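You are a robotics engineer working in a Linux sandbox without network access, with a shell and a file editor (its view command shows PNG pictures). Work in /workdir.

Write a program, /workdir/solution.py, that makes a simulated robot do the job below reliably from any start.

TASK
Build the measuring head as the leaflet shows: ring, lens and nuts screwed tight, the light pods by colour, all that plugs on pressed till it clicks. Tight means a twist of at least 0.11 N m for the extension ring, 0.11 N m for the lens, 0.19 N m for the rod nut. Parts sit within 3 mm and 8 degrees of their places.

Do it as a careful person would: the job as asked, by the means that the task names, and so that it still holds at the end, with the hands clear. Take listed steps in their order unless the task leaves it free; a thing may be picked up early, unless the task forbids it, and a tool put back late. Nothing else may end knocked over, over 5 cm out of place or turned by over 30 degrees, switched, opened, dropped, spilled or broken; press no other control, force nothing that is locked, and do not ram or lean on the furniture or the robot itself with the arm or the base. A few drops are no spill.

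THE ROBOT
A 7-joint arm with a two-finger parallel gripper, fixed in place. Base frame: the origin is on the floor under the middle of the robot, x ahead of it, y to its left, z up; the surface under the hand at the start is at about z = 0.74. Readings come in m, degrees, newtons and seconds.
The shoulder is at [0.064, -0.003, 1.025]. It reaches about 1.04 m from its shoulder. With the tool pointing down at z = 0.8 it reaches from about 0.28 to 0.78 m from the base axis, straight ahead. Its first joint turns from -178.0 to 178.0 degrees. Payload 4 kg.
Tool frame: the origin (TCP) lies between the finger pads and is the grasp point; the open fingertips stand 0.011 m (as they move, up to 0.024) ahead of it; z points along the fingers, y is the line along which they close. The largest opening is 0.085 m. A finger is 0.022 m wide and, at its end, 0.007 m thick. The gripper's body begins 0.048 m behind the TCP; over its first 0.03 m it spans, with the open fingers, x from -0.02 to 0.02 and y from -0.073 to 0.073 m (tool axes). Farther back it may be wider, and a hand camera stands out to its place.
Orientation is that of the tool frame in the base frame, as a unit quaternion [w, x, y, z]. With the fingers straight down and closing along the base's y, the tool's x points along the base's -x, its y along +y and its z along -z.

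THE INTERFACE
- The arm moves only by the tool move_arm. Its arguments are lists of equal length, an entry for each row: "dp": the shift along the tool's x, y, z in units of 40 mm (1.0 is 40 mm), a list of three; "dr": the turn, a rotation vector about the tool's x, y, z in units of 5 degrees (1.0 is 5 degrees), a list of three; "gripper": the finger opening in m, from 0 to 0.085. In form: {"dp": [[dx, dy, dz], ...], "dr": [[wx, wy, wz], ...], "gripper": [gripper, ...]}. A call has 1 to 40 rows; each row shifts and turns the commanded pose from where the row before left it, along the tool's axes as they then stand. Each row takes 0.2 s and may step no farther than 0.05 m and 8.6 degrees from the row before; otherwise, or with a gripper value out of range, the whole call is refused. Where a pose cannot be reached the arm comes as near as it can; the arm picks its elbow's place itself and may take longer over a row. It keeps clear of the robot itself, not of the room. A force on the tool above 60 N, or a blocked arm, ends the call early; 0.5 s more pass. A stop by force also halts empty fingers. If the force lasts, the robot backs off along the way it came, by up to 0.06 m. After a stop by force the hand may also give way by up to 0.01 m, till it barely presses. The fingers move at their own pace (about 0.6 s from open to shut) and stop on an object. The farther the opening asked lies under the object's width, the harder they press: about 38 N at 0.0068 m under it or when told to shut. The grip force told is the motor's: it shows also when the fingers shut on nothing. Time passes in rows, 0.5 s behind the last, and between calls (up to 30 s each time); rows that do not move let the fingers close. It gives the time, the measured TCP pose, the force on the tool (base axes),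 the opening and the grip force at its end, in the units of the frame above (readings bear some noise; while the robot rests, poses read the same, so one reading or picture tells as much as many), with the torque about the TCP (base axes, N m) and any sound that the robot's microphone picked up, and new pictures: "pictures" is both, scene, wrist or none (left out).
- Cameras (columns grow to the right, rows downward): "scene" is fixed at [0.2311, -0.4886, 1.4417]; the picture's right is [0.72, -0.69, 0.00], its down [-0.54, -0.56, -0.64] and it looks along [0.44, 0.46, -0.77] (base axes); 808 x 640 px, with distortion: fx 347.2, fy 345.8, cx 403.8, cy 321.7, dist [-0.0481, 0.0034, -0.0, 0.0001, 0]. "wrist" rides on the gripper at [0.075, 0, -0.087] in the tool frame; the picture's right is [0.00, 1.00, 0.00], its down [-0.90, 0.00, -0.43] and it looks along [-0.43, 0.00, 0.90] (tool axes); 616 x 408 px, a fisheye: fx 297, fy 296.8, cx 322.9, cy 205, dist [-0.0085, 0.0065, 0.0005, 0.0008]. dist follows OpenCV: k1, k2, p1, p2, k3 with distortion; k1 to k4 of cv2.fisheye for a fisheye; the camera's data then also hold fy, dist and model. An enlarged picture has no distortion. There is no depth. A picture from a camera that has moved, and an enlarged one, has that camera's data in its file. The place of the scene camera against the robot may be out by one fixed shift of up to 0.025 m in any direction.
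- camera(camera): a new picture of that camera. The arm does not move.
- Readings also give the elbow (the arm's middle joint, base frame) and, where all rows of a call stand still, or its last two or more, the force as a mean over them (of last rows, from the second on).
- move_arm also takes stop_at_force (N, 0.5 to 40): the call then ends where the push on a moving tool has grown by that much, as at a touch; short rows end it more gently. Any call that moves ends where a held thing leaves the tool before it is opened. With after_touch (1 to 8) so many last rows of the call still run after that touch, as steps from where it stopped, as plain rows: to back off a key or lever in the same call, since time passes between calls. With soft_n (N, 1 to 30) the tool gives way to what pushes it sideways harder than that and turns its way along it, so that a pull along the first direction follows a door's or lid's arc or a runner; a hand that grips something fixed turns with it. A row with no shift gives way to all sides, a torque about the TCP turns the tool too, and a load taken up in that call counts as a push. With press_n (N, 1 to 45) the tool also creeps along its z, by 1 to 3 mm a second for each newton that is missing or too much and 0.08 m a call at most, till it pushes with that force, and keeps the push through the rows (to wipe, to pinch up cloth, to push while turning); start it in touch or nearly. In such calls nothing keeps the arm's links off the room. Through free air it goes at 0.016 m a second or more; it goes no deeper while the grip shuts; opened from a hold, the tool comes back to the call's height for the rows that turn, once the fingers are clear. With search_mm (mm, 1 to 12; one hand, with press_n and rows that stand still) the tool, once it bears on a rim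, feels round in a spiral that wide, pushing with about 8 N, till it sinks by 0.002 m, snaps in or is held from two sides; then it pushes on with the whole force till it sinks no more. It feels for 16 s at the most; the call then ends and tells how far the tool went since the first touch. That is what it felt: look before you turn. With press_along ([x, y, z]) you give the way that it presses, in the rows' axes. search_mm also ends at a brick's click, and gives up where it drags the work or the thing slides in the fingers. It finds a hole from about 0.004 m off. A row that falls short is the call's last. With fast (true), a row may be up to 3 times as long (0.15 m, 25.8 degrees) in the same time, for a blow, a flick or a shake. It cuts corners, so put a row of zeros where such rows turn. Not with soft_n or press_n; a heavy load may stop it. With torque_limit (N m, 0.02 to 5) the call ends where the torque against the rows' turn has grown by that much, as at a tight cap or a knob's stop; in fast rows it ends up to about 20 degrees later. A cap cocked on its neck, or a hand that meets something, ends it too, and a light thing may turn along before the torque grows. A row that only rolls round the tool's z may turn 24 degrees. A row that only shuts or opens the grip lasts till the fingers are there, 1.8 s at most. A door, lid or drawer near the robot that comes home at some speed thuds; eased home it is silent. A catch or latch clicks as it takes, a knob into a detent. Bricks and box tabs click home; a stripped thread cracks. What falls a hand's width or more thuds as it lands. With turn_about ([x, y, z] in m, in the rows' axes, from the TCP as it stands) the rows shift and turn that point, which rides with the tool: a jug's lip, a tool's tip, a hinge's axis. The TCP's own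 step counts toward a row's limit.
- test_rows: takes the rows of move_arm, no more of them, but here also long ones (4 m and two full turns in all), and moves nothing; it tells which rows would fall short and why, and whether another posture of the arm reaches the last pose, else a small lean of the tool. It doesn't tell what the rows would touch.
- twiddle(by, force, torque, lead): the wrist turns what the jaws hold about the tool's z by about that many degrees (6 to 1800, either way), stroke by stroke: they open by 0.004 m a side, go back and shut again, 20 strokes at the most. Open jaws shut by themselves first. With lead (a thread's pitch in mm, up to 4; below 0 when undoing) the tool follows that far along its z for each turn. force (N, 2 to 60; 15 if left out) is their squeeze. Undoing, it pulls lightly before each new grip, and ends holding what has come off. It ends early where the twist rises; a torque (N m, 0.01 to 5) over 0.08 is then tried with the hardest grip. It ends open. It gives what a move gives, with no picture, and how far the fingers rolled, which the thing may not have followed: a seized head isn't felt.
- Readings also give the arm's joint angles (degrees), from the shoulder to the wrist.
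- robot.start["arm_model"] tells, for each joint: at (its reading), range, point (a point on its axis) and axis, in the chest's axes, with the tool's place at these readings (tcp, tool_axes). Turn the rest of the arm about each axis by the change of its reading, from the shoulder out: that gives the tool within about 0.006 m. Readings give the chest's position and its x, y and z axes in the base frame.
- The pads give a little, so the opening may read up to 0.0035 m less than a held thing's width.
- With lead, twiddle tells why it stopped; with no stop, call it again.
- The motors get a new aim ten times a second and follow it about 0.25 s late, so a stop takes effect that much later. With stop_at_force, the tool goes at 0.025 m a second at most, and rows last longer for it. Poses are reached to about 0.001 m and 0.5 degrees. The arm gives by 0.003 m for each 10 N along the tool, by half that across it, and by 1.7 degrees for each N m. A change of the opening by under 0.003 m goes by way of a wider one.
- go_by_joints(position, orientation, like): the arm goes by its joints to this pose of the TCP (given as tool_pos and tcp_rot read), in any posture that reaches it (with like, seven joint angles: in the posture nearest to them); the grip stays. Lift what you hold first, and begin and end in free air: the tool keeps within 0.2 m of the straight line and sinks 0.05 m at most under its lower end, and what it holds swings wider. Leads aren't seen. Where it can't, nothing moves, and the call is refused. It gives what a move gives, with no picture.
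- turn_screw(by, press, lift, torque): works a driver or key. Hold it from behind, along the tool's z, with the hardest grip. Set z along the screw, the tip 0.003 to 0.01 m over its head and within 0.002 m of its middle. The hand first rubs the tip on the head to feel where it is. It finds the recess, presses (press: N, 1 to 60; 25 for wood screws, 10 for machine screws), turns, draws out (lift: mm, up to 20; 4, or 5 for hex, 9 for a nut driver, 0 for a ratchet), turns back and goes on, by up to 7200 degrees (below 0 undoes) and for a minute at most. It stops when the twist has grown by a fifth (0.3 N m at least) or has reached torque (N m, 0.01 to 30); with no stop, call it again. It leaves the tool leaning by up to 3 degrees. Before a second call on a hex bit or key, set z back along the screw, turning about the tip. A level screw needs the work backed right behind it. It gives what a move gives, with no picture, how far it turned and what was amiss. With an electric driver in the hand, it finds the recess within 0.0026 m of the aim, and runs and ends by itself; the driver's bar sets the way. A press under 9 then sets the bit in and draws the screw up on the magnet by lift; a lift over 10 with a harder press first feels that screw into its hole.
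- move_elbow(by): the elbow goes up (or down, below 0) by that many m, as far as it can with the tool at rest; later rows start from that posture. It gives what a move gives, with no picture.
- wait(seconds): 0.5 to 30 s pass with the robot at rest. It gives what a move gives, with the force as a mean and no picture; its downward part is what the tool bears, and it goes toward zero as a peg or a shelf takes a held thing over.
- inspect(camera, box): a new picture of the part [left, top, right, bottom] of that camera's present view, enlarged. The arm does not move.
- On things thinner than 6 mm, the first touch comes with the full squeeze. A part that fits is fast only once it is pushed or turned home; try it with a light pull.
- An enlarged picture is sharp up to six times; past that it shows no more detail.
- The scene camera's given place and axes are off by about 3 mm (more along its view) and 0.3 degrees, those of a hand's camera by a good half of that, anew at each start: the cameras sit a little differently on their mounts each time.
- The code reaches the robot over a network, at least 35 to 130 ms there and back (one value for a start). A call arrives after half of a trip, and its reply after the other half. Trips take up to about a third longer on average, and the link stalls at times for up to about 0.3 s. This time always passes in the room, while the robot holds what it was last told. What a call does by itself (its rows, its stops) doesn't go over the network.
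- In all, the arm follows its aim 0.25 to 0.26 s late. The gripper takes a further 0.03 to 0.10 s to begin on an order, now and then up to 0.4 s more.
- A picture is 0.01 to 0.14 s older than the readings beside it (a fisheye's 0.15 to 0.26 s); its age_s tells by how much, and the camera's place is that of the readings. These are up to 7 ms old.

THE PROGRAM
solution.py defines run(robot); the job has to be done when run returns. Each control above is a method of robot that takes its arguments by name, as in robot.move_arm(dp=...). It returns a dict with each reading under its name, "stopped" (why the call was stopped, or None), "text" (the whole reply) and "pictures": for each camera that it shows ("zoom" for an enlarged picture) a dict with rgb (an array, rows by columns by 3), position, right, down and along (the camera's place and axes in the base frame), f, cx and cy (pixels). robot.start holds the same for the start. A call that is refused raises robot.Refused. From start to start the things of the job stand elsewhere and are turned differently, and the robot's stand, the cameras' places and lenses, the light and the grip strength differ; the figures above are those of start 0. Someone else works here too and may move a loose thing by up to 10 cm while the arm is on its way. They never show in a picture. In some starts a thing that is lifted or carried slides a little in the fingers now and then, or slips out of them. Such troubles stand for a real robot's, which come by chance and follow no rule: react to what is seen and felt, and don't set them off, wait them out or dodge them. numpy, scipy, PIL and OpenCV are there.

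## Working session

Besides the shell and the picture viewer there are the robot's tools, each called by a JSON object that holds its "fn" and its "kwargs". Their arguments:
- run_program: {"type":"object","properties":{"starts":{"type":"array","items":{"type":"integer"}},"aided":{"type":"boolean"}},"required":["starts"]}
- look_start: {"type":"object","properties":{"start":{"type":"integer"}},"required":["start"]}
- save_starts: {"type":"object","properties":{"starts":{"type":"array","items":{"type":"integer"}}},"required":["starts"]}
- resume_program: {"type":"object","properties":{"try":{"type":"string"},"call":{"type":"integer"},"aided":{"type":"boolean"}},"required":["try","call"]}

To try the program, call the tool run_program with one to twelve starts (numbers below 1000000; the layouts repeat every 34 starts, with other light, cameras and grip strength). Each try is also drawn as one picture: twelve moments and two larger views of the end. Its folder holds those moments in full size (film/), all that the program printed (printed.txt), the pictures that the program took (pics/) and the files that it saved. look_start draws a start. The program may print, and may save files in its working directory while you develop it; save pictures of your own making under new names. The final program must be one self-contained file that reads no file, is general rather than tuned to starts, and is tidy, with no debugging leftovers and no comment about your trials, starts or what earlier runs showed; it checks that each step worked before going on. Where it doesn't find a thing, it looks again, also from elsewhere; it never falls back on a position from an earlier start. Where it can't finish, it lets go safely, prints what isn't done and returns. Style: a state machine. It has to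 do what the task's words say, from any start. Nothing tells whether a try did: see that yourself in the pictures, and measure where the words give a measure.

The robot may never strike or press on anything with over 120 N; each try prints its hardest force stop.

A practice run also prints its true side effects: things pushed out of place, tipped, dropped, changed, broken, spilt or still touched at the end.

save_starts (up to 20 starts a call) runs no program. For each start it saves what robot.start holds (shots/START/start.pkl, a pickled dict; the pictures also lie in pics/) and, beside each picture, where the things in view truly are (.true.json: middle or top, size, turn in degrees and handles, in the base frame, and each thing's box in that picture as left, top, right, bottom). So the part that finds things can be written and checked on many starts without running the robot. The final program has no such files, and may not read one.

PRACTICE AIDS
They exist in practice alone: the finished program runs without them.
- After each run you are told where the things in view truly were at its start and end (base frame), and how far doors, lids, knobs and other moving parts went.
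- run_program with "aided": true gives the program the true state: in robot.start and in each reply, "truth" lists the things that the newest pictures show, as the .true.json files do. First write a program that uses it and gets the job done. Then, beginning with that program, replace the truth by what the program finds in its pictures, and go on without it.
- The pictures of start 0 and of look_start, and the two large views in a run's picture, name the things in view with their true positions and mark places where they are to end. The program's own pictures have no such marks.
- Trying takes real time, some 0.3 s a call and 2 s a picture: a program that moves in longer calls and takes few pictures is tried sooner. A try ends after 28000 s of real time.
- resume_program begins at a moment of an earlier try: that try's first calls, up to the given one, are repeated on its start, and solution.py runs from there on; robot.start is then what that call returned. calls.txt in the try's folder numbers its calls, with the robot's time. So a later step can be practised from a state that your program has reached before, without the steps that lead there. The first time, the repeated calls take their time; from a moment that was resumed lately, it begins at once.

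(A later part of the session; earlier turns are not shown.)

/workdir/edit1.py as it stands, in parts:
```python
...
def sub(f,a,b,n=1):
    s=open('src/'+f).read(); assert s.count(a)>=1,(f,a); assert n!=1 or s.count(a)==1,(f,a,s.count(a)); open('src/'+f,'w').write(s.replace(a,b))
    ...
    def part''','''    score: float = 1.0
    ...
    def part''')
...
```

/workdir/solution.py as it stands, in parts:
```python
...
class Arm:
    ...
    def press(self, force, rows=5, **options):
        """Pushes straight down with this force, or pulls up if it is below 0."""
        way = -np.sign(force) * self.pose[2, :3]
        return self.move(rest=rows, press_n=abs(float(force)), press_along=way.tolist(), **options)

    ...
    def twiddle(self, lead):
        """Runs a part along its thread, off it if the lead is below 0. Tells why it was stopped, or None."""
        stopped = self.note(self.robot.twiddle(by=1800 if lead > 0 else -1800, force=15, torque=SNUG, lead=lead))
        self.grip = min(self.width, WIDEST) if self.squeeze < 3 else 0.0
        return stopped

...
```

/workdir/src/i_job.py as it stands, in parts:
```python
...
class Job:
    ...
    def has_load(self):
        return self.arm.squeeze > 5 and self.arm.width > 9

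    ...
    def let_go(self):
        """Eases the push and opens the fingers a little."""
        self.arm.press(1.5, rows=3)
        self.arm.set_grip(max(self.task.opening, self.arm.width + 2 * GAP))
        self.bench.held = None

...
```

```bash
cd /workdir && cat mk.sh && ls && wc -l src/*.py && cat src/i_job.py
```

```text
cat src/[a-i]_*.py "$@" > solution.py
b34.pkl
b35.pkl
b39.pkl
b42.pkl
b45.pkl
b48.pkl
b51.pkl
b55.pkl
b58.pkl
b63.pkl
b65.pkl
br.npy
c1.py
cov.py
d1.py
d2.py
d3.py
dev.py
devdrop.py
devlog.py
devpop.py
devstop.py
dims.pkl
dims.py
e17.py
e18.py
e19.py
e20.py
e21.py
e22.py
edit1.py
edit10.py
edit11.py
edit12.py
edit13.py
edit14.py
edit15.py
edit16.py
edit2.py
edit3.py
edit4.py
edit5.py
edit6.py
edit7.py
edit8.py
edit9.py
fix.pkl
fuzz.py
fz.sh
geo.py
h1.py
h10.py
h11.py
h2.py
h3.py
h4.py
h5.py
h6.py
h7.py
h8.py
h9.py
lay.py
lg.sh
log.txt
m1.py
mk.sh
mock.py
mount2.npy
mount2.pkl
o1.txt
o2.txt
p1.py
p10.py
p11.py
p12.py
p13.py
p2.py
p3.py
p4.py
p5.py
p6.py
p7.py
p8.py
p9.py
pics
plates.pkl
q1.py
q2.py
r1.py
rec.py
runs
sheet.py
shots
solution.py
src
src_v1
src_v2
src_v3
src_v4
src_v5
start0
t1.py
t10.py
t11.py
t12.py
t13.py
t14.py
t15.py
t2.py
t3.py
t4.py
t5.py
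t6.py
t7.py
t8.py
t9.py
v
x1.py
x2.py
x3.py
x4.py
xlib.py
xm.py
   239 src/a_geometry.py
   124 src/b_parts.py
    83 src/c_hand.py
   218 src/d_vision.py
   306 src/e_search.py
   160 src/f_arm.py
   175 src/g_bench.py
   379 src/h_plan.py
   592 src/i_job.py
  2276 total


# ---------------------------------------------------------------- measuring from near by

def calibrate(plate, views, pad_view, opening, mount_error):
    """Fits the hand camera's error on its mount, and the plate's pose, to views of the plate from several sides and
    to one of the open pads. Gives the pose and the share of the edges that were found."""
    pads, marks = pad_shape(opening), corners_of(PLATE_FITTINGS[:4])
    pad_view.cover[:] = np.inf

    def miss(view, points, found, error):
        return (view.project(points, view.given @ nudge(error)) - view.project(found)).ravel() / view.scale(points[0])

    def errors(state):
        points, error = apply(plate @ standing(*state[:2], 0, state[2]), marks), state[3:]
        return np.concatenate([*(miss(view, points, apply(pose, marks), error) for view, pose in zip(views, plates)),
                               3 * miss(pad_view, *place(np.array([pad_view.tool, hand]), corners_of(pads)), error),
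                               error / [4, 4, 4, 0.3, 0.3, 0.3]])

    for reach in (6, 2):
        plates = [fit(PLATE_FITTINGS, snap(PLATE_FITTINGS, plate, view, reach, 2), [view], [1, 1, 1, 0, 0, 1])[0]
                  for view in views]
        hand = align(pads, pad_view.tool, [pad_view], [reach, reach, reach, 0, 0, 0])
        hand, pad_share = fit(pads, hand, [pad_view], [1, 1, 1, 0.3, 0, 0.3])
        state = least_squares(errors, np.zeros(9), loss="soft_l1", f_scale=0.5).x
        plate, mount_error[:] = plate @ standing(*state[:2], 0, state[2]), state[3:]
        for view in views + [pad_view]:
            view.pose = view.given @ nudge(mount_error)
    plate, share = fit(PLATE_FITTINGS, plate, views, [1, 1, 0, 0, 0, 0.5])
    return plate, min(share, pad_share)


def measure_held(shape, held, view, width):
    """A part's pose in the tool frame, as before or after a slide between the pads, and the share of its edges found."""
    pads, pose = view.tool @ shift(z=fingertip(width) - 8), view.tool @ held
    spread = [0.7, 0.3, 0.7, 0.4, 1.0, 0.4]
    best, share = fit(shape, pose, [view], spread, pads)
    for ranges in ([6, 0, 10, 0, 20, 0], [12, 0, 16, 0, 90, 0]):
        slid = align(shape, pose, [view], ranges, pads, max(1.0, radius_of(shape) / 40))
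        slid, slid_share = fit(shape, align(shape, slid, [view], [1, 0, 1, 0, 3, 0], pads, 0.4), [view], spread, pads)
        if slid_share > 1.15 * share:
            best, share = slid, slid_share
        if share > 0.5:
            break
    return inverse(view.tool) @ best, share


def measure_seated(part, seat, view):
    """The pose of a part on its seat or on the way down to it, and the share of its edges found."""
    pose = align(part.shape, seat @ shift(z=part.entry / 2), [view], [0, 0, part.entry / 2 + 1.5, 0, 0, 0])
    return fit(part.shape, pose, [view], [0.4, 0.4, 1, 0, 0, 0.5 * bool(part.period)])


def pod_steps(bridge, view):
    """For each pod the seat whose ring has its colour. Empty if the view leaves a doubt."""
    band = np.array([r * heading(angle) for r in (8, 9.2, 10.4) for angle in range(0, 360, 15)])
    suits = np.array([lookup(view.maps, view.project(apply(bridge, band + [x, y, 10]))).mean(0) for x, y in POD_PINS])
    suits = suits[:, [COLOURS.index(colour) for colour in POD_COLOURS.values()]].T / 255
    pins = linear_sum_assignment(suits, maximize=True)[1]
    if (suits[range(4), pins][1:] < 0.3).any():
        return []
    return [(name + " pod", bridge @ shift(*POD_PINS[pin], 10)) for name, pin in zip(POD_COLOURS, pins)]


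# ---------------------------------------------------------------- the job

class Job:
    """The state machine. Each state is a method that does its share of the work and returns the next state."""
    MOST_EFFORT = 32  # grasps and mishaps that one step of the leaflet may take

    def __init__(self, robot):
        self.arm = Arm(robot)
        self.bench = self.task = self.goal = self.unchecked = None
        self.sought = self.vantages = self.lead = None
        self.views, self.steps, self.suspects, self.unfound = [], [], [], set()
        self.effort, self.headroom = 0, 0.0
        self.fast = self.pushed = self.turned = False

    def run(self):
        state = self.survey
        while state:
            try:
                state = state() if self.effort <= self.MOST_EFFORT else self.give_up()
            except Stopped:
                state = self.recover
            except Exception as trouble:
                print("Trying anew after", repr(trouble))
                self.effort += 3
                state = self.recover

    # -- helpers

    def carried(self):
        load = [(hand_shape(round(max(self.arm.width, self.arm.grip))), np.eye(4))]
        return load + [(self.bench.held.part.shape, self.task.held)] if self.bench.held else load

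    def has_load(self):
        return self.arm.squeeze > 5 and self.arm.width > 9

    def holds(self):
        """Whether the part is between the pads the way that was planned."""
        return self.has_load() and -4.5 < self.arm.width - self.task.width < 3

    def rise(self, least=0, rest=0):
        """Goes straight up into free air, gently at first."""
        poses = Room(self.bench).way_up(self.arm.pose, self.carried(), least)
        self.arm.go(*poses[1:3], *poses[4:-1:3], *poses[3:][-1:], rest=rest)

    def travel(self, tool, least=0, opening=None):
        """Goes by a free way to a pose in free air, at least so far above the given one."""
        self.rise()
        if opening is not None:
            self.arm.grip = opening
        room, carried = Room(self.bench), self.carried()
        above = room.way_up(tool, carried, least)[-1]
        self.arm.go(*room.route(self.arm.station, above, carried, self.headroom), rest=CALM)

    def come_down(self, tool, rest=0):
        """Moves over a pose on the present level, and goes down to it with care."""
        over_it = within_reach(shift(z=max(0.0, self.arm.pose[2, 3] - tool[2, 3])) @ tool)
        if np.greater(apart(self.arm.pose, over_it), (2.5, 1.5)).any():
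            self.arm.go(over_it)
        self.arm.lower(tool, rest)

    def look_round(self, point, size=330):
        view = self.arm.look(point, size)
        if self.bench.held:
            self.bench.held.pose = view.tool @ self.task.held
        self.bench.refresh(view)
        return view

    def look_at(self, shape, pose):
        return self.arm.look(apply(pose, middle_of(shape)), 2 * radius_of(shape) + 45)

    def station_over(self, point, height, roll):
        return from_polar(azimuth(point), np.clip(radius(point), 340, 640), TABLE + height, roll)

    def let_go(self):
        """Eases the push and opens the fingers a little."""
        self.arm.press(1.5, rows=3)
        self.arm.set_grip(max(self.task.opening, self.arm.width + 2 * GAP))
        self.bench.held = None

    def lose(self):
        """Opens the fingers, and notes that the part has left them about here and has to be found again."""
        thing, self.bench.held = self.task.thing, None
        self.arm.set_grip(max(self.arm.grip, self.task.opening))
        thing.pose = self.arm.pose @ self.task.held
        self.bench.last_seen[thing.kind], self.bench.refuted = thing.middle, []
        self.bench.fallen.add(thing.kind)
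        self.unfound.discard(thing.kind)
        self.sought, self.vantages = thing.kind, None
        self.fast = self.pushed = self.turned = False

    def doubt(self, thing):
        """Gives up what is believed of a thing, so as to examine it."""
        self.bench.forget(thing)
        self.sought, self.lead = thing.kind, thing.middle
        return self.examine

    def on_thread(self):
        """Whether the held part may have taken on the thread of its seat."""
        part, pose = self.task.thing.part, self.arm.pose @ self.task.held
        return part.joint == "screw" and apart(pose, self.steps[0][1])[0] < part.entry + 8

    def measure_slide(self):
        """Measures how the part lies in the fingers. Tells how far it has slid and turned; endless if it is not seen."""
        task, shape, before = self.task, self.task.thing.part.shape, self.task.held
        view = self.bench.shade(self.look_at(shape, self.arm.pose @ before))
        if len(visible_edges(shape, view.tool @ before, view)[0]) < 30:
            return 0.0
        held, share = measure_held(shape, before, view, task.width)
        if share < 0.35:
            return np.inf
        task.held = held
        distance, angle = apart(before, held)
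        return max(distance, angle / 2.5)

    def leave_on_seat(self):
        self.unchecked, self.bench.held = self.task.thing, None
        self.unchecked.pose = self.goal
        self.bench.loose.append(self.unchecked)

    def choose_goal(self):
        """Settles where the held part goes: as planned or, if that cannot be done any more, onto the table."""
        task, part, room = self.task, self.task.thing.part, Room(self.bench, slack=0.8)
        spots = room.free_spots(part.shape, task.thing.middle, task.lane)
        purposes = ["mount", "stand", "lay"]
        purposes = purposes[purposes.index(task.purpose):]
        if task.purpose == "mount" and part.joint == "screw" and np.hypot(*task.held[:2, 3]) > 1.5:
            purposes.remove("mount")
        for purpose in purposes:
            kept = [[self.goal]] if self.goal is not None and purpose == task.purpose else []
            goal = best_goal(room, replace(task, purpose=purpose), kept + goals_for(part, purpose, self.steps[0][1], spots))
            if goal is not None:
                task.purpose, self.goal = purpose, goal
                return True
        return False

    # -- states

    def survey(self):
        """Sweeps the hand camera over the bench and finds the base plate and the leaflet."""
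        arm, self.views = self.arm, []
        arm.unfold()
        angles = np.arange(-56, 85, 28) + 9 * (self.effort % 3)
        for angle in angles[::-1] if azimuth(arm.pose[:3, 3]) > 14 else angles:
            arm.go(*curve(arm.station, [angle - 4, 520, 1060, 90, 0, 0]), rest=CALM)
            self.views += [arm.look(from_polar(angle, away, TABLE)[:3, 3], size) for away, size in ((400, 440), (740, 520))]
        tint = table_tint(self.views)
        for view in self.views:
            view.maps = colour_maps(view, tint)
        score, plate = find_plate(self.views)
        if score < 0.35:
            self.effort += 8
            return self.survey
        self.bench = Bench(plate, tint)
        self.bench.leaflet = find_leaflet(self.views, plate)[1]
        return self.take_stock

    def take_stock(self):
        """Measures the plate from near by, then finds the rack and the parts in the sweep's pictures."""
        arm, bench, near = self.arm, self.bench, []
        for height, roll in ((200, 90), (140, 0), (200, -90)):
            self.travel(self.station_over(bench.plate[:3, 3], height, roll))
            near += [arm.look(apply(bench.plate, [0, -12, 25]), size) for size in (260, 130)]
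            if roll == 0:
                pad_view = arm.look(apply(arm.pose, [0, 0, -5]), 130)
        bench.plate, share = calibrate(bench.plate, near, pad_view, arm.width, arm.mount_error)
        if share < 0.35:
            arm.mount_error[:], self.bench = 0, None
            self.effort += 8
            return self.survey
        for view in self.views:
            view.pose = view.given @ nudge(arm.mount_error)
        bench.search([bench.prepare(view) for view in self.views + near[::2]])
        self.views, self.steps, self.effort = [], [(kind, bench.plate @ seat) for kind, seat in STEPS], 0
        return self.choose

    def choose(self):
        """Decides what to take hold of next. Parts that are not accounted for are looked for first."""
        if self.unchecked:
            return self.check
        if self.arm.popped:
            self.suspects, self.arm.popped = [thing for thing in self.bench.mounted if thing.part.joint == "plug"], False
        wanted = [missing for missing in self.bench.missing() if missing not in self.unfound]
        self.task = None if wanted else plan_regrip(self.bench, self.suspects)
        if self.task:
            return self.reseat
        if not self.steps:
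            return self.finish if len(self.bench.mounted) > len(STEPS) else self.read_rings
        kind, seat = self.steps[0]
        self.task, self.goal = None if wanted else next_task(self.bench, kind, seat), None
        if self.task:
            self.sought = self.vantages = None
            return self.approach
        for thing in [] if wanted else [thing for thing in self.bench.loose if thing.kind == kind]:
            if not thing.examined:
                return self.doubt(thing)
            # What cannot be taken hold of may be a false find, so the search goes on elsewhere.
            self.bench.forget(thing)
            self.bench.refuted.append((kind, thing.middle))
            self.effort += 6
        if self.sought not in (wanted or [kind]):
            self.sought, self.vantages = (wanted or [kind])[0], None
        return self.search

    def search(self):
        """Looks from one more place: first where the part was last seen, then all over the bench."""
        bench, known = self.bench, list(self.bench.loose)
        if self.vantages is None:
            last = bench.last_seen.get(self.sought, bench.plate[:3, 3])
            grid = apply(bench.plate, [[x, y, 0] for x in range(-480, 481, 240) for y in (-130, 70, 270) if x or y < 200])
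            points = [np.array([*last[:2], TABLE]), *sorted(grid, key=lambda point: np.linalg.norm(point - last))]
            self.vantages = [(points[0], -90), *((point, roll) for roll in (90, -90) for point in points)]
        if not self.vantages:
            again = self.sought in self.unfound
            self.unfound.add(self.sought)
            self.sought, bench.refuted = None, []
            return self.give_up if again else self.choose
        point, roll = self.vantages.pop(0)
        self.travel(self.station_over(point, 220, roll))
        view = self.look_round(point, 400)
        found = [thing for thing in bench.loose if thing not in known and thing.kind == self.sought]
        if found and self.sought in bench.fallen:
            return self.doubt(found[0])
        self.lead = bench.lead(self.sought, view) if self.sought in bench.missing() else None
        return self.choose if self.lead is None else self.examine

    def examine(self):
        """Looks from three sides at a place where the sought part may lie askew or on top of something."""
        bench, views = self.bench, []
        for roll in np.copysign(90, self.arm.station[3]) * np.array([1, 0, -1]):
            self.travel(self.station_over(self.lead, self.lead[2] - TABLE + 110, roll))
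            views.append(bench.prepare(self.arm.look(self.lead, 2 * radius_of(PARTS[self.sought].shape) + 100)))
            for thing in bench.loose:
                views[-1].blind(thing.part.shape, thing.pose)
        bench.identify(self.sought, self.lead, views)
        return self.choose

    def approach(self):
        """Goes over the thing, and looks whether it and its neighbours are still where they were."""
        self.effort += 1
        thing = self.task.thing
        self.travel(self.task.tool, 70, self.task.opening)
        self.look_round(thing.middle)
        self.task = next_task(self.bench, *self.steps[0])
        if not self.task or self.task.thing is not thing:
            return self.choose
        if np.greater(apart(shift(z=self.arm.pose[2, 3] - self.task.tool[2, 3]) @ self.task.tool, self.arm.pose), (8, 6)).any():
            self.travel(self.task.tool, 0, self.task.opening)
        self.arm.grip = self.task.opening
        return self.shove if isinstance(self.task, Shove) else self.grasp

    def grasp(self):
        """Measures the part from just above, and closes the fingers on it."""
        arm, bench, task, thing = self.arm, self.bench, self.task, self.task.thing
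        shape = thing.part.shape
        above = shift(z=highest(shape, thing.pose) + 10 - lowest(hand_shape(round(task.opening))[:2], task.tool))
        self.come_down(above @ task.tool, rest=CALM)
        pose, share = measure_resting(thing, bench.prepare(self.look_at(shape, thing.pose)))
        if share < (0.35 if thing.examined else 0.5):
            return self.doubt(thing)
        tool, thing.pose = pose @ inverse(thing.pose) @ task.tool, pose
        arm.settle(above @ tool, 1.5)
        arm.lower(tool)
        arm.settle(tool, 0.5 if thing.part.joint == "screw" else 1.0)
        arm.set_grip(0)
        bench.forget(thing)
        if not (self.has_load() if task.purpose == "pluck" else self.holds()):
            if thing.examined and not self.has_load():
                bench.refuted.append((thing.kind, thing.middle))
            arm.set_grip(task.opening)
            return self.choose
        x, _, z = apply(inverse(arm.pose), thing.middle) - apply(task.held, middle_of(shape))
        bench.held, task.held = thing, shift(x, 0, z) @ task.held
        return self.draw_off if self.on_thread() else self.carry

    def draw_off(self):
        """Lifts a part off its seat without tugging. If the thread has taken, the part is screwed home where it is;
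        if that has failed before, it is unscrewed."""
        arm, part = self.arm, self.task.thing.part
        for _ in range(5):
            height = arm.pose[2, 3]
            arm.press(-3.5, rows=8)
            if arm.pose[2, 3] > height + part.entry + 3 or not self.has_load():
                self.turned = False
                return self.carry
            if not self.turned and self.task.purpose == "mount":
                self.goal = self.steps[0][1]
                return self.screw
            arm.twist(-part.twist - 0.25)
            arm.twiddle(-part.lead)
            arm.set_grip(0)
        self.let_go()
        self.lose()
        return self.choose

    def shove(self):
        """Sets the shut fingers down in the bridge's middle hole or behind a part, and moves it along the table."""
        arm, task = self.arm, self.task
        along = task.way / np.linalg.norm(task.way)
        self.come_down(task.tool)
        arm.move(shift(*task.way) @ task.tool, step=20, stop_at_force=15)
        task.thing.pose = shift(*along * max(0.0, (arm.pose - task.tool)[:3, 3] @ along - PLAY)) @ task.thing.pose
        arm.go(shift(*-6 * along) @ arm.pose, step=5)
        self.rise(90, rest=CALM)
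        self.look_round(task.thing.middle)
        return self.choose

    def carry(self):
        """Brings the held part over its goal, and measures how it lies in the fingers."""
        task, part = self.task, self.task.thing.part
        if task.purpose == "pluck" or not self.choose_goal():
            return self.drop_off
        goal = self.goal
        self.travel(goal @ inverse(task.held), 12 + part.entry * (task.purpose == "mount"))
        if not self.holds():
            return self.recover
        slide = self.measure_slide()
        if np.isinf(slide):
            return self.drop_off
        self.look_round(goal[:3, 3])
        if not self.choose_goal() or self.goal is not goal or slide > 3:
            self.effort += 1
            return self.carry
        return self.insert if task.purpose == "mount" else self.set_down

    def set_down(self):
        """Sets the held part on the table. If something is in the way there, another spot is taken."""
        thing, tool = self.task.thing, self.goal @ inverse(self.task.held)
        try:
            self.come_down(shift(z=4) @ tool)
        except Stopped:
            if self.arm.pose[2, 3] > tool[2, 3] + 8:
                self.task.lane, self.goal = (*self.task.lane, apply(self.goal, skin_of(thing.part.shape))), None
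                return self.recover
        self.arm.press(4, rows=6)
        thing.pose = shift(*(self.arm.pose - tool)[:2, 3]) @ self.goal
        self.let_go()
        self.bench.loose.append(thing)
        self.rise(70, rest=CALM)
        self.look_round(thing.middle)
        return self.choose

    def drop_off(self):
        """Puts a part that hangs askew down on a free spot, however it may come to lie."""
        self.effort += 1
        self.lay_down_anyhow()
        return self.choose

    def lay_down_anyhow(self):
        self.arm.move(rest=3)
        if self.has_load():
            spot = Room(self.bench).free_spots(self.task.thing.part.shape, self.arm.pose[:3, 3])[0]
            tool = self.station_over(spot, 0, 0)
            tool = shift(z=TABLE - min(lowest(shape, tool @ pose) for shape, pose in self.carried())) @ tool
            self.travel(tool)
            self.arm.move(shift(z=3) @ tool, step=20, stop_at_force=4)
            self.arm.press(3, rows=6)
            self.let_go()
        self.lose()

    def insert(self):
        """Sets the held part onto its seat, feeling for the way in where it has to."""
        arm, part = self.arm, self.task.thing.part
        tool = self.goal @ inverse(self.task.held)
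        entry = shift(z=part.entry + 2) @ tool
        self.come_down(shift(z=1) @ entry)
        arm.settle(entry, 0.45, 0.3 if part.period == 360 else 0.8)
        if not self.holds() or self.measure_slide() > 1:
            return self.recover
        firm = min(0.6 * arm.squeeze, 25) if part.joint == "plug" else 10
        arm.clicked = self.fast = self.pushed = False
        if part.joint == "screw":
            return self.screw
        if part.joint == "slide":
            arm.move(shift(z=2) @ tool, step=20, stop_at_force=5)
        for force, options in ((0.4 * firm, {}), (0.7 * firm, {}), (firm, {"search_mm": 3}), (firm, {})):
            if not self.holds():
                return self.recover
            arm.press(force, **options)
            self.fast = arm.clicked if part.joint == "plug" else arm.pose[2, 3] < tool[2, 3] + 1.5
            if self.fast:
                break
        self.task.tries += 1
        stuck = not self.fast and self.holds() and arm.pose[2, 3] > tool[2, 3] + 2.5
        if stuck and (part.joint == "slide" or self.task.tries < 2):
            arm.press(1.5, rows=3)
            self.effort += 1
            return self.carry
        self.let_go()
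        self.leave_on_seat()
        return self.check

    def screw(self):
        """Runs the part down its thread till it meets its seat."""
        part = self.task.thing.part
        self.arm.press(5, rows=8)
        self.leave_on_seat()
        self.fast, self.turned = False, True
        for _ in range(int(part.entry / part.lead / 2.5) + 2):
            stopped = self.arm.twiddle(part.lead)
            if stopped:
                return self.tighten if "torque" in stopped else self.check
        return self.check

    def tighten(self):
        """Twists the part well over what counts as tight, or as far over as the grip allows.

        Each try begins in the middle of the wrist's range, so that the wrist stays clear of its stops."""
        seat, height = self.goal[:3, 3], (self.goal @ inverse(self.task.held))[2, 3]
        tool = from_polar(azimuth(seat), radius(seat), height + 1, 30)
        for spare in (0.09, 0.09, 0.06, 0.04):
            self.arm.go(*curve(self.arm.station, polar(tool)))
            self.arm.settle(tool, 0.8)
            self.fast = self.arm.twist(self.task.thing.part.twist + spare)
            if self.fast:
                break
        return self.check

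    def check(self):
        """Looks whether the part sits on its seat. If so, and if it clicked or came tight, the step is done."""
        bench, thing, part = self.bench, self.unchecked, self.unchecked.part
        self.rise(30, rest=CALM)
        bench.forget(thing)
        self.unchecked = None
        thing.pose, share = measure_seated(part, self.goal, bench.prepare(self.look_at(part.shape, self.goal)))
        home = share > 0.35 and abs(thing.pose[2, 3] - self.goal[2, 3]) < 2
        if (home and (self.fast or part.joint == "slide")) or (self.fast and part.joint == "plug"):
            thing.pose = self.goal
            bench.mounted.append(thing)
            self.steps.pop(0)
            self.effort, self.headroom, self.turned, bench.refuted = 0, 0.0, False, []
        elif share > 0.35 and part.joint == "plug" and not self.pushed:
            return self.push
        elif share > 0.35:
            if thing.kind == "filter" and thing.kind in bench.fallen:
                # A filter looks the same both ways up, but plugs on only one way.
                thing.pose = thing.pose @ shift(z=part.body.z1) @ UPSIDE_DOWN
            bench.loose.append(thing)
        return self.choose

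    def push(self):
        """Presses a part that has not clicked yet with the fingertips."""
        arm, thing = self.arm, self.task.thing
        tool = self.goal @ shift(z=thing.pose[2, 3] - self.goal[2, 3]) @ inverse(self.task.held)
        arm.set_grip(self.task.width - 9)
        above = shift(z=highest(thing.part.shape, thing.pose) + 4 - lowest(hand_shape(round(arm.grip))[:2], tool))
        arm.clicked, self.pushed = False, True
        self.leave_on_seat()
        self.come_down(above @ tool)
        arm.press_till_click(10, 25)
        self.fast = arm.clicked
        return self.check

    def reseat(self):
        """Grips and presses one of the mounted plugs, since something was heard to come unplugged."""
        arm, task = self.arm, self.task
        self.effort += 1
        self.suspects.remove(task.thing)
        self.travel(task.tool, opening=task.opening)
        arm.settle(shift(z=arm.pose[2, 3] - task.tool[2, 3]) @ task.tool, 1.0)
        arm.lower(task.tool)
        arm.settle(task.tool, 0.4)
        arm.clicked = False
        arm.set_grip(0)
        arm.press_till_click(6, 12)
        self.let_go()
        if arm.clicked:
            self.suspects = []
        return self.choose

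    def read_rings(self):
        """Measures the bridge as the nuts have clamped it, and reads which pod goes where."""
        bridge = next(thing for thing in self.bench.mounted if thing.kind == "bridge")
        self.travel(self.station_over(bridge.middle, 170 + 20 * (self.effort % 4), (90, -90, 0)[self.effort % 3]))
        view = self.arm.look(bridge.middle, 220)
        view.maps = colour_maps(view, self.bench.tint)
        for thing in self.bench.mounted:
            if thing.kind == "nut":
                view.blind(thing.part.shape, thing.pose)
        pose, share = measure_resting(bridge, view)
        self.steps = pod_steps(pose, view) if share > 0.35 else []
        self.effort = 0 if self.steps else self.effort + 1
        return self.choose

    def recover(self):
        """After a bump or a slip: sees what is still in the fingers, and goes on from higher up."""
        self.effort += 1
        if not self.steps:
            return self.choose if self.bench and self.bench.mounted else self.survey
        self.arm.move(rest=3)
        if self.bench.held and not self.has_load():
            self.lose()
            if self.goal is not None and self.task.purpose == "mount" and gap(self.task.thing.pose, self.goal) < 10:
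                self.leave_on_seat()
            return self.choose
        if self.bench.held and self.on_thread():
            return self.draw_off
        self.headroom += 30
        self.rise(30)
        if not self.bench.held:
            return self.choose
        self.task.mishaps += 1
        return self.carry if self.holds() and self.task.mishaps < 4 else self.drop_off

    def give_up(self):
        """Puts down what is held, stands clear and tells what is left."""
        try:
            if self.bench and self.bench.held:
                self.lay_down_anyhow()
            if self.bench:
                self.rise(100)
        except Exception as trouble:
            print("Could not stand clear:", repr(trouble))
        kinds = [kind for kind, part in PARTS.items() for _ in range(part.count)]
        for thing in self.bench.mounted if self.bench else ():
            if thing not in self.suspects:
                kinds.remove(thing.kind)
        print("Not done:", ", ".join(kinds) or "standing clear")

    def finish(self):
        self.rise(100)
        if self.suspects:
            print("Not done: one of these may have come unplugged:", ", ".join(thing.kind for thing in self.suspects))
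        else:
            print("The measuring head is built.")


def run(robot):
    Job(robot).run()
```

```bash
cd /workdir && cat src/f_arm.py && cat edit1.py | head -20
```

```text
# ---------------------------------------------------------------- moving the arm

CALM = 4  # rows at rest after which a picture, which is older than the readings, shows the same pose
SNUG = 0.08  # N m at which a part that is run down its thread has met its seat


class Stopped(Exception):
    """A move that was meant to be free ended early."""


def between(start, end, share):
    pose = start @ turn(*share * rotation_vector(inverse(start) @ end))
    pose[:3, 3] = start[:3, 3] + share * (end[:3, 3] - start[:3, 3])
    return pose


def apart(one, other):
    """The distance and the angle between two poses."""
    change = inverse(one) @ other
    return np.linalg.norm(change[:3, 3]), np.linalg.norm(rotation_vector(change))


def curve(*stations):
    """Poses, each a row's step from the last, through stations given in polar form."""
    poses = []
    for start, end in zip(stations, stations[1:]):
        change = np.subtract(end, start)
        length = np.linalg.norm([np.radians(change[0]) * max(start[1], end[1]), *change[1:3]])
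        count = int(np.ceil(max(length / 40, (abs(change[0] + change[3]) + np.linalg.norm(change[4:])) / 8)))
        poses += [within_reach(from_polar(*(start + change * (k + 1) / count))) for k in range(count)]
    return poses


class Arm:
    """Moves to poses in the base frame, and takes pictures of given places."""

    def __init__(self, robot):
        self.robot = robot
        self.lens = robot.start["pictures"].get("wrist") or robot.camera(camera="wrist")["pictures"]["wrist"]
        self.mount_error = np.zeros(6)
        self.camera_offsets = []
        self.grip = 1000 * min(robot.start["width"], 0.085)
        self.clicked = self.popped = False
        self.note(robot.start)

    def note(self, reply):
        """Takes in a reply. Tells why the call was stopped, or None."""
        w, x, y, z = reply["tcp_rot"]
        self.pose = shift(*np.asarray(reply["tool_pos"]) * 1000)
        self.pose[:3, :3] = Rotation.from_quat([x, y, z, w]).as_matrix()
        self.width, self.squeeze, self.joints = 1000 * reply["width"], reply["gripper_force"], reply["joint angles"]
        self.clicked |= any(sound in str(reply.get("heard")) for sound in ("snap", "click"))
        self.popped |= "pop" in str(reply.get("heard"))
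        return reply["stopped"]

    @property
    def station(self):
        """The pose in polar form, with the roll counted the way that the wrist has turned."""
        station = polar(self.pose)
        station[3] = self.joints[6] + wrap(station[3] - self.joints[6])
        return station

    def move(self, *waypoints, step=45.0, rest=0, **options):
        """Goes through the waypoints on straight lines. Tells why it was stopped, or None."""
        poses = [self.pose]
        for goal in waypoints:
            start = poses[-1]
            count = int(np.ceil(max(*np.divide(apart(start, goal), (step, 8.4)), 1e-9)))
            poses += [between(start, goal, (k + 1) / count) for k in range(count)]
        moves = [inverse(a) @ b for a, b in zip(poses, poses[1:])] + [np.eye(4)] * rest
        for first in range(0, len(moves), 40):
            rows = moves[first:first + 40]
            stopped = self.note(self.robot.move_arm(
                dp=[np.round(row[:3, 3] / 40, 7).tolist() for row in rows],
                dr=[np.round(rotation_vector(row) / 5, 7).tolist() for row in rows],
                gripper=[float(self.grip) / 1000] * len(rows), **options))
            if stopped:
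                return stopped
        return None

    def go(self, *waypoints, **options):
        """A move that has to run to its end."""
        stopped = self.move(*waypoints, **options)
        if stopped:
            raise Stopped(stopped)

    def settle(self, goal, within, degrees=1.0):
        """Corrects what the readings show to be left of the way to a pose in free air."""
        for _ in range(6):
            left, angle = apart(self.pose, goal)
            if gap(self.pose, goal) < within and left < within + 0.7 and angle < degrees:
                break
            self.go(between(self.pose, goal, 0.7 if left < 3 else 0.9), rest=1)

    def lower(self, goal, rest=0):
        """Goes down slowly, and no farther than to a light touch."""
        self.go(goal, step=20, rest=rest, stop_at_force=6)

    def press(self, force, rows=5, **options):
        """Pushes straight down with this force, or pulls up if it is below 0."""
        way = -np.sign(force) * self.pose[2, :3]
        return self.move(rest=rows, press_n=abs(float(force)), press_along=way.tolist(), **options)

    def press_till_click(self, *forces):
        """Pushes down with one force after the other till a click has been heard, and eases off again."""
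        for force in forces:
            if not self.clicked:
                self.press(force)
        self.press(1.5, rows=3)

        self.grip = float(np.clip(opening, 0, WIDEST))
        self.move(rest=1)

    def twist(self, torque):
        """Rolls slowly with the hardest grip, backwards if the torque is below 0. Tells whether the twist rose to it."""
        opening, angles = self.grip, np.sign(torque) * np.arange(3, 61, 3)
        self.set_grip(0)
        stopped = self.move(*(self.pose @ turn(z=angle) for angle in angles), torque_limit=abs(torque))
        self.set_grip(opening)
        return "torque" in str(stopped)

    def twiddle(self, lead):
        """Runs a part along its thread, off it if the lead is below 0. Tells why it was stopped, or None."""
        stopped = self.note(self.robot.twiddle(by=1800 if lead > 0 else -1800, force=15, torque=SNUG, lead=lead))
        self.grip = min(self.width, WIDEST) if self.squeeze < 3 else 0.0
        return stopped

    def unfold(self):
        """Rises clear of the bench and brings the elbow up."""
        angle, away, z = polar(self.pose)[:3]
        self.go(within_reach(shift(z=max(0.0, 1110 - z)) @ self.pose))
        for away, roll in ((420, 90), (300, 90), (300, 0), (420, -90)):
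            if self.joints[1] > -10 and abs(self.joints[2]) < 75:
                break
            goal = from_polar(angle, away, 1110, roll)
            x, y, z, w = Rotation.from_matrix(goal[:3, :3]).as_quat().tolist()
            try:
                self.note(self.robot.go_by_joints(position=(goal[:3, 3] / 1000).tolist(), orientation=[w, x, y, z],
                                                  like=[float(angle), 10, 0, 85, 0, 85, roll]))
            except self.robot.Refused:
                self.go(*curve(self.station, polar(goal)))

    def look(self, point, size):
        """An enlarged picture that takes in about this many mm round a point."""
        seen = apply(inverse(self.pose @ MOUNT), point)
        aside = np.hypot(*seen[:2]) + 1e-9
        angle = np.arctan2(aside, seen[2])
        bent = angle * np.polyval([*self.lens["dist"][::-1], 1.0], angle ** 2)
        middle = np.array([self.lens["cx"], self.lens["cy"]]) + self.lens["f"] * bent * seen[:2] / aside
        half = max(45.0, self.lens["f"] * np.arctan2(size / 2, np.linalg.norm(seen)))
        limit = np.array(self.lens["rgb"].shape[1::-1])
        middle = np.clip(middle, 10, limit - 10)
        box = [*np.maximum(middle - half, 0), *np.minimum(middle + half, limit)]
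        picture = self.robot.inspect(camera="wrist", box=[int(v) for v in box])["pictures"]["zoom"]
        camera = camera_pose(picture)
        self.camera_offsets.append((camera @ inverse(MOUNT) - self.pose)[:3, 3])
        return View(picture, shift(*-np.median(self.camera_offsets, 0)) @ camera, self.width, self.mount_error)
import re
def sub(f,a,b,n=1):
    s=open('src/'+f).read(); assert s.count(a)>=1,(f,a); assert n!=1 or s.count(a)==1,(f,a,s.count(a)); open('src/'+f,'w').write(s.replace(a,b))
if __name__=='__main__':
    sub('a_geometry.py','dataclass, field, replace','dataclass, replace')
    sub('b_parts.py','''    shape = Disc(8.85, 0, 14, colour), Disc(6.35, 15.3, 15.3, "grey"), Disc(5.6, 15.3, 15.3, "grey"), Disc(3.5, 0, 0)
    return Part(shape, colour, shape[0], 3.0, "plug", 7.0)''','''    return Part((Disc(8.9, 0, 8, colour), Disc(8.9, 8, 14.2, colour), Disc(6.5, 15.5, 15.5, "grey"),
                 Disc(5.5, 15.5, 15.5, "grey"), Disc(3.5, 0, 0)), colour, Disc(8.85, 0, 14), 3.0, "plug", 7.0)''')
    sub('b_parts.py','''Disc(15.9, 4.5, 30.4, "black"), Disc(12.9, 30.4, 35.4, "black"),
                  Disc(10.5, 37, 37)), "black",''','''Disc(15.9, 4.5, 16.8, "black"), Disc(15.9, 16.8, 18.1),
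                  Disc(15.9, 18.1, 30.4, "black"), Disc(12.9, 30.4, 35.4, "black"), Disc(10.5, 37, 37)),
                 "black",''')
    sub('b_parts.py','''Disc(6.9, 31, 40.5, "gold"), Disc(5.5, 42, 42, "gold"), Disc(2.4, 42, 42)),''','''Disc(6.7, 31, 41, "gold"), Disc(6.9, 10.5, 10.5, "black"), Disc(2.5, 41.6, 41.6)),''')
    sub('b_parts.py','''Part((Disc(12.75, 0, 14.5, "red"), Disc(4.35, 14.5, 14.5), Disc(4.35, 0, 0)),
                "red", Disc(12.75, 0, 14.5),''','''Part((Disc(8, 0, 3, "red"), Disc(12.75, 3, 14.5, "red"), Disc(4.4, 14.5, 14.5), Disc(4.4, 0, 0)),
                "red", Disc(12.75, 3, 14.5),''')
    sub('b_parts.py','''    score: float = 1.0

    @property
    def part''','''    score: float = 1.0
```

```bash
cd /workdir && cp -r src src_v6 && python - <<'E'
from edit1 import sub
sub('i_job.py','''        self.fast, self.turned = False, True
        for _ in range(int(part.entry / part.lead / 2.5) + 2):
            stopped = self.arm.twiddle(part.lead)
            if stopped:
                return self.tighten if "torque" in stopped else self.check
        return self.check
''','''        self.fast, self.turned = False, True
        for _ in range(int(part.entry / part.lead / 2.5) + 2):
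            stopped = self.arm.twiddle(part.lead)
            if stopped:
                break
        if self.has_load():
            self.arm.press(5)
            self.let_go()
        return self.tighten if "torque" in str(stopped) else self.check
''')
E
sh mk.sh && awk 'length>120 {print FILENAME": "FNR": "length}' src/*.py; python -m pyflakes solution.py 2>&1 | head; grep -n "#" solution.py | grep -v -- "-----" | head -80
```

```text
src/a_geometry.py: 105: 121
src/a_geometry.py: 166: 124
src/d_vision.py: 178: 123
src/e_search.py: 151: 126
src/e_search.py: 232: 121
src/e_search.py: 242: 126
src/e_search.py: 273: 121
src/f_arm.py: 118: 121
src/g_bench.py: 18: 125
src/g_bench.py: 54: 123
src/g_bench.py: 57: 121
src/g_bench.py: 110: 122
src/g_bench.py: 145: 121
src/g_bench.py: 153: 121
src/h_plan.py: 27: 123
src/h_plan.py: 40: 124
src/h_plan.py: 66: 126
src/h_plan.py: 125: 121
src/h_plan.py: 137: 123
src/h_plan.py: 180: 121
src/h_plan.py: 209: 125
src/h_plan.py: 295: 121
src/h_plan.py: 313: 125
src/h_plan.py: 319: 122
src/h_plan.py: 329: 124
src/i_job.py: 34: 121
src/i_job.py: 167: 121
src/i_job.py: 194: 124
src/i_job.py: 209: 124
src/i_job.py: 245: 121
src/i_job.py: 273: 122
src/i_job.py: 310: 128
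python3.13: No module named pyflakes
251:# The base plate is bolted to the bench. Its frame lies under the camera's header, x along the rods, y to the back.
262:# The leaflet's frame lies on its lower edge; leant back, its y runs up the sheet.
274:    key: str  # the colour by which it is spotted
275:    body: object  # the piece that the pads close on
276:    floor: float  # the fingertips stay this high above its foot
277:    joint: str  # plug, screw or slide
278:    entry: float  # this high above its seat it is just free
279:    period: int = 0  # the turn after which it fits again; 0 for a round part
281:    twist: float = 0.0  # N m that count as tight
318:# The steps of the leaflet up to the pods, whose seats are read off the bridge: part and seat in the plate's frame.
330:    examined: bool = False  # whether it has been measured from several sides
975:CALM = 4  # rows at rest after which a picture, which is older than the readings, shows the same pose
976:SNUG = 0.08  # N m at which a part that is run down its thread has met its seat
1144:        self.refuted = []  # the kinds and points at which a close look has shown nothing
1145:        self.fallen = set()  # the kinds of which a part has left the fingers and may lie anyhow
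1310:GAP = 4.5  # between each open pad and the part
1311:PLAY = 9.0  # that shut fingers go before they meet the thing that they shove
1313:OFF_CENTRE = (0, 4, 7, 10, 14, 18)  # how far a part in a tight place may sit from the pads' middle
1396:    held: np.ndarray  # the part's pose in the tool frame
1400:    lane: tuple = ()  # points to keep away from when it is set down
1401:    tries: int = 0  # how often it has been set onto its seat in this grasp
1753:    MOST_EFFORT = 32  # grasps and mishaps that one step of the leaflet may take
1775:    # -- helpers
1884:    # -- states
1944:            # What cannot be taken hold of may be a false find, so the search goes on elsewhere.
2186:                # A filter looks the same both ways up, but plugs on only one way.
```

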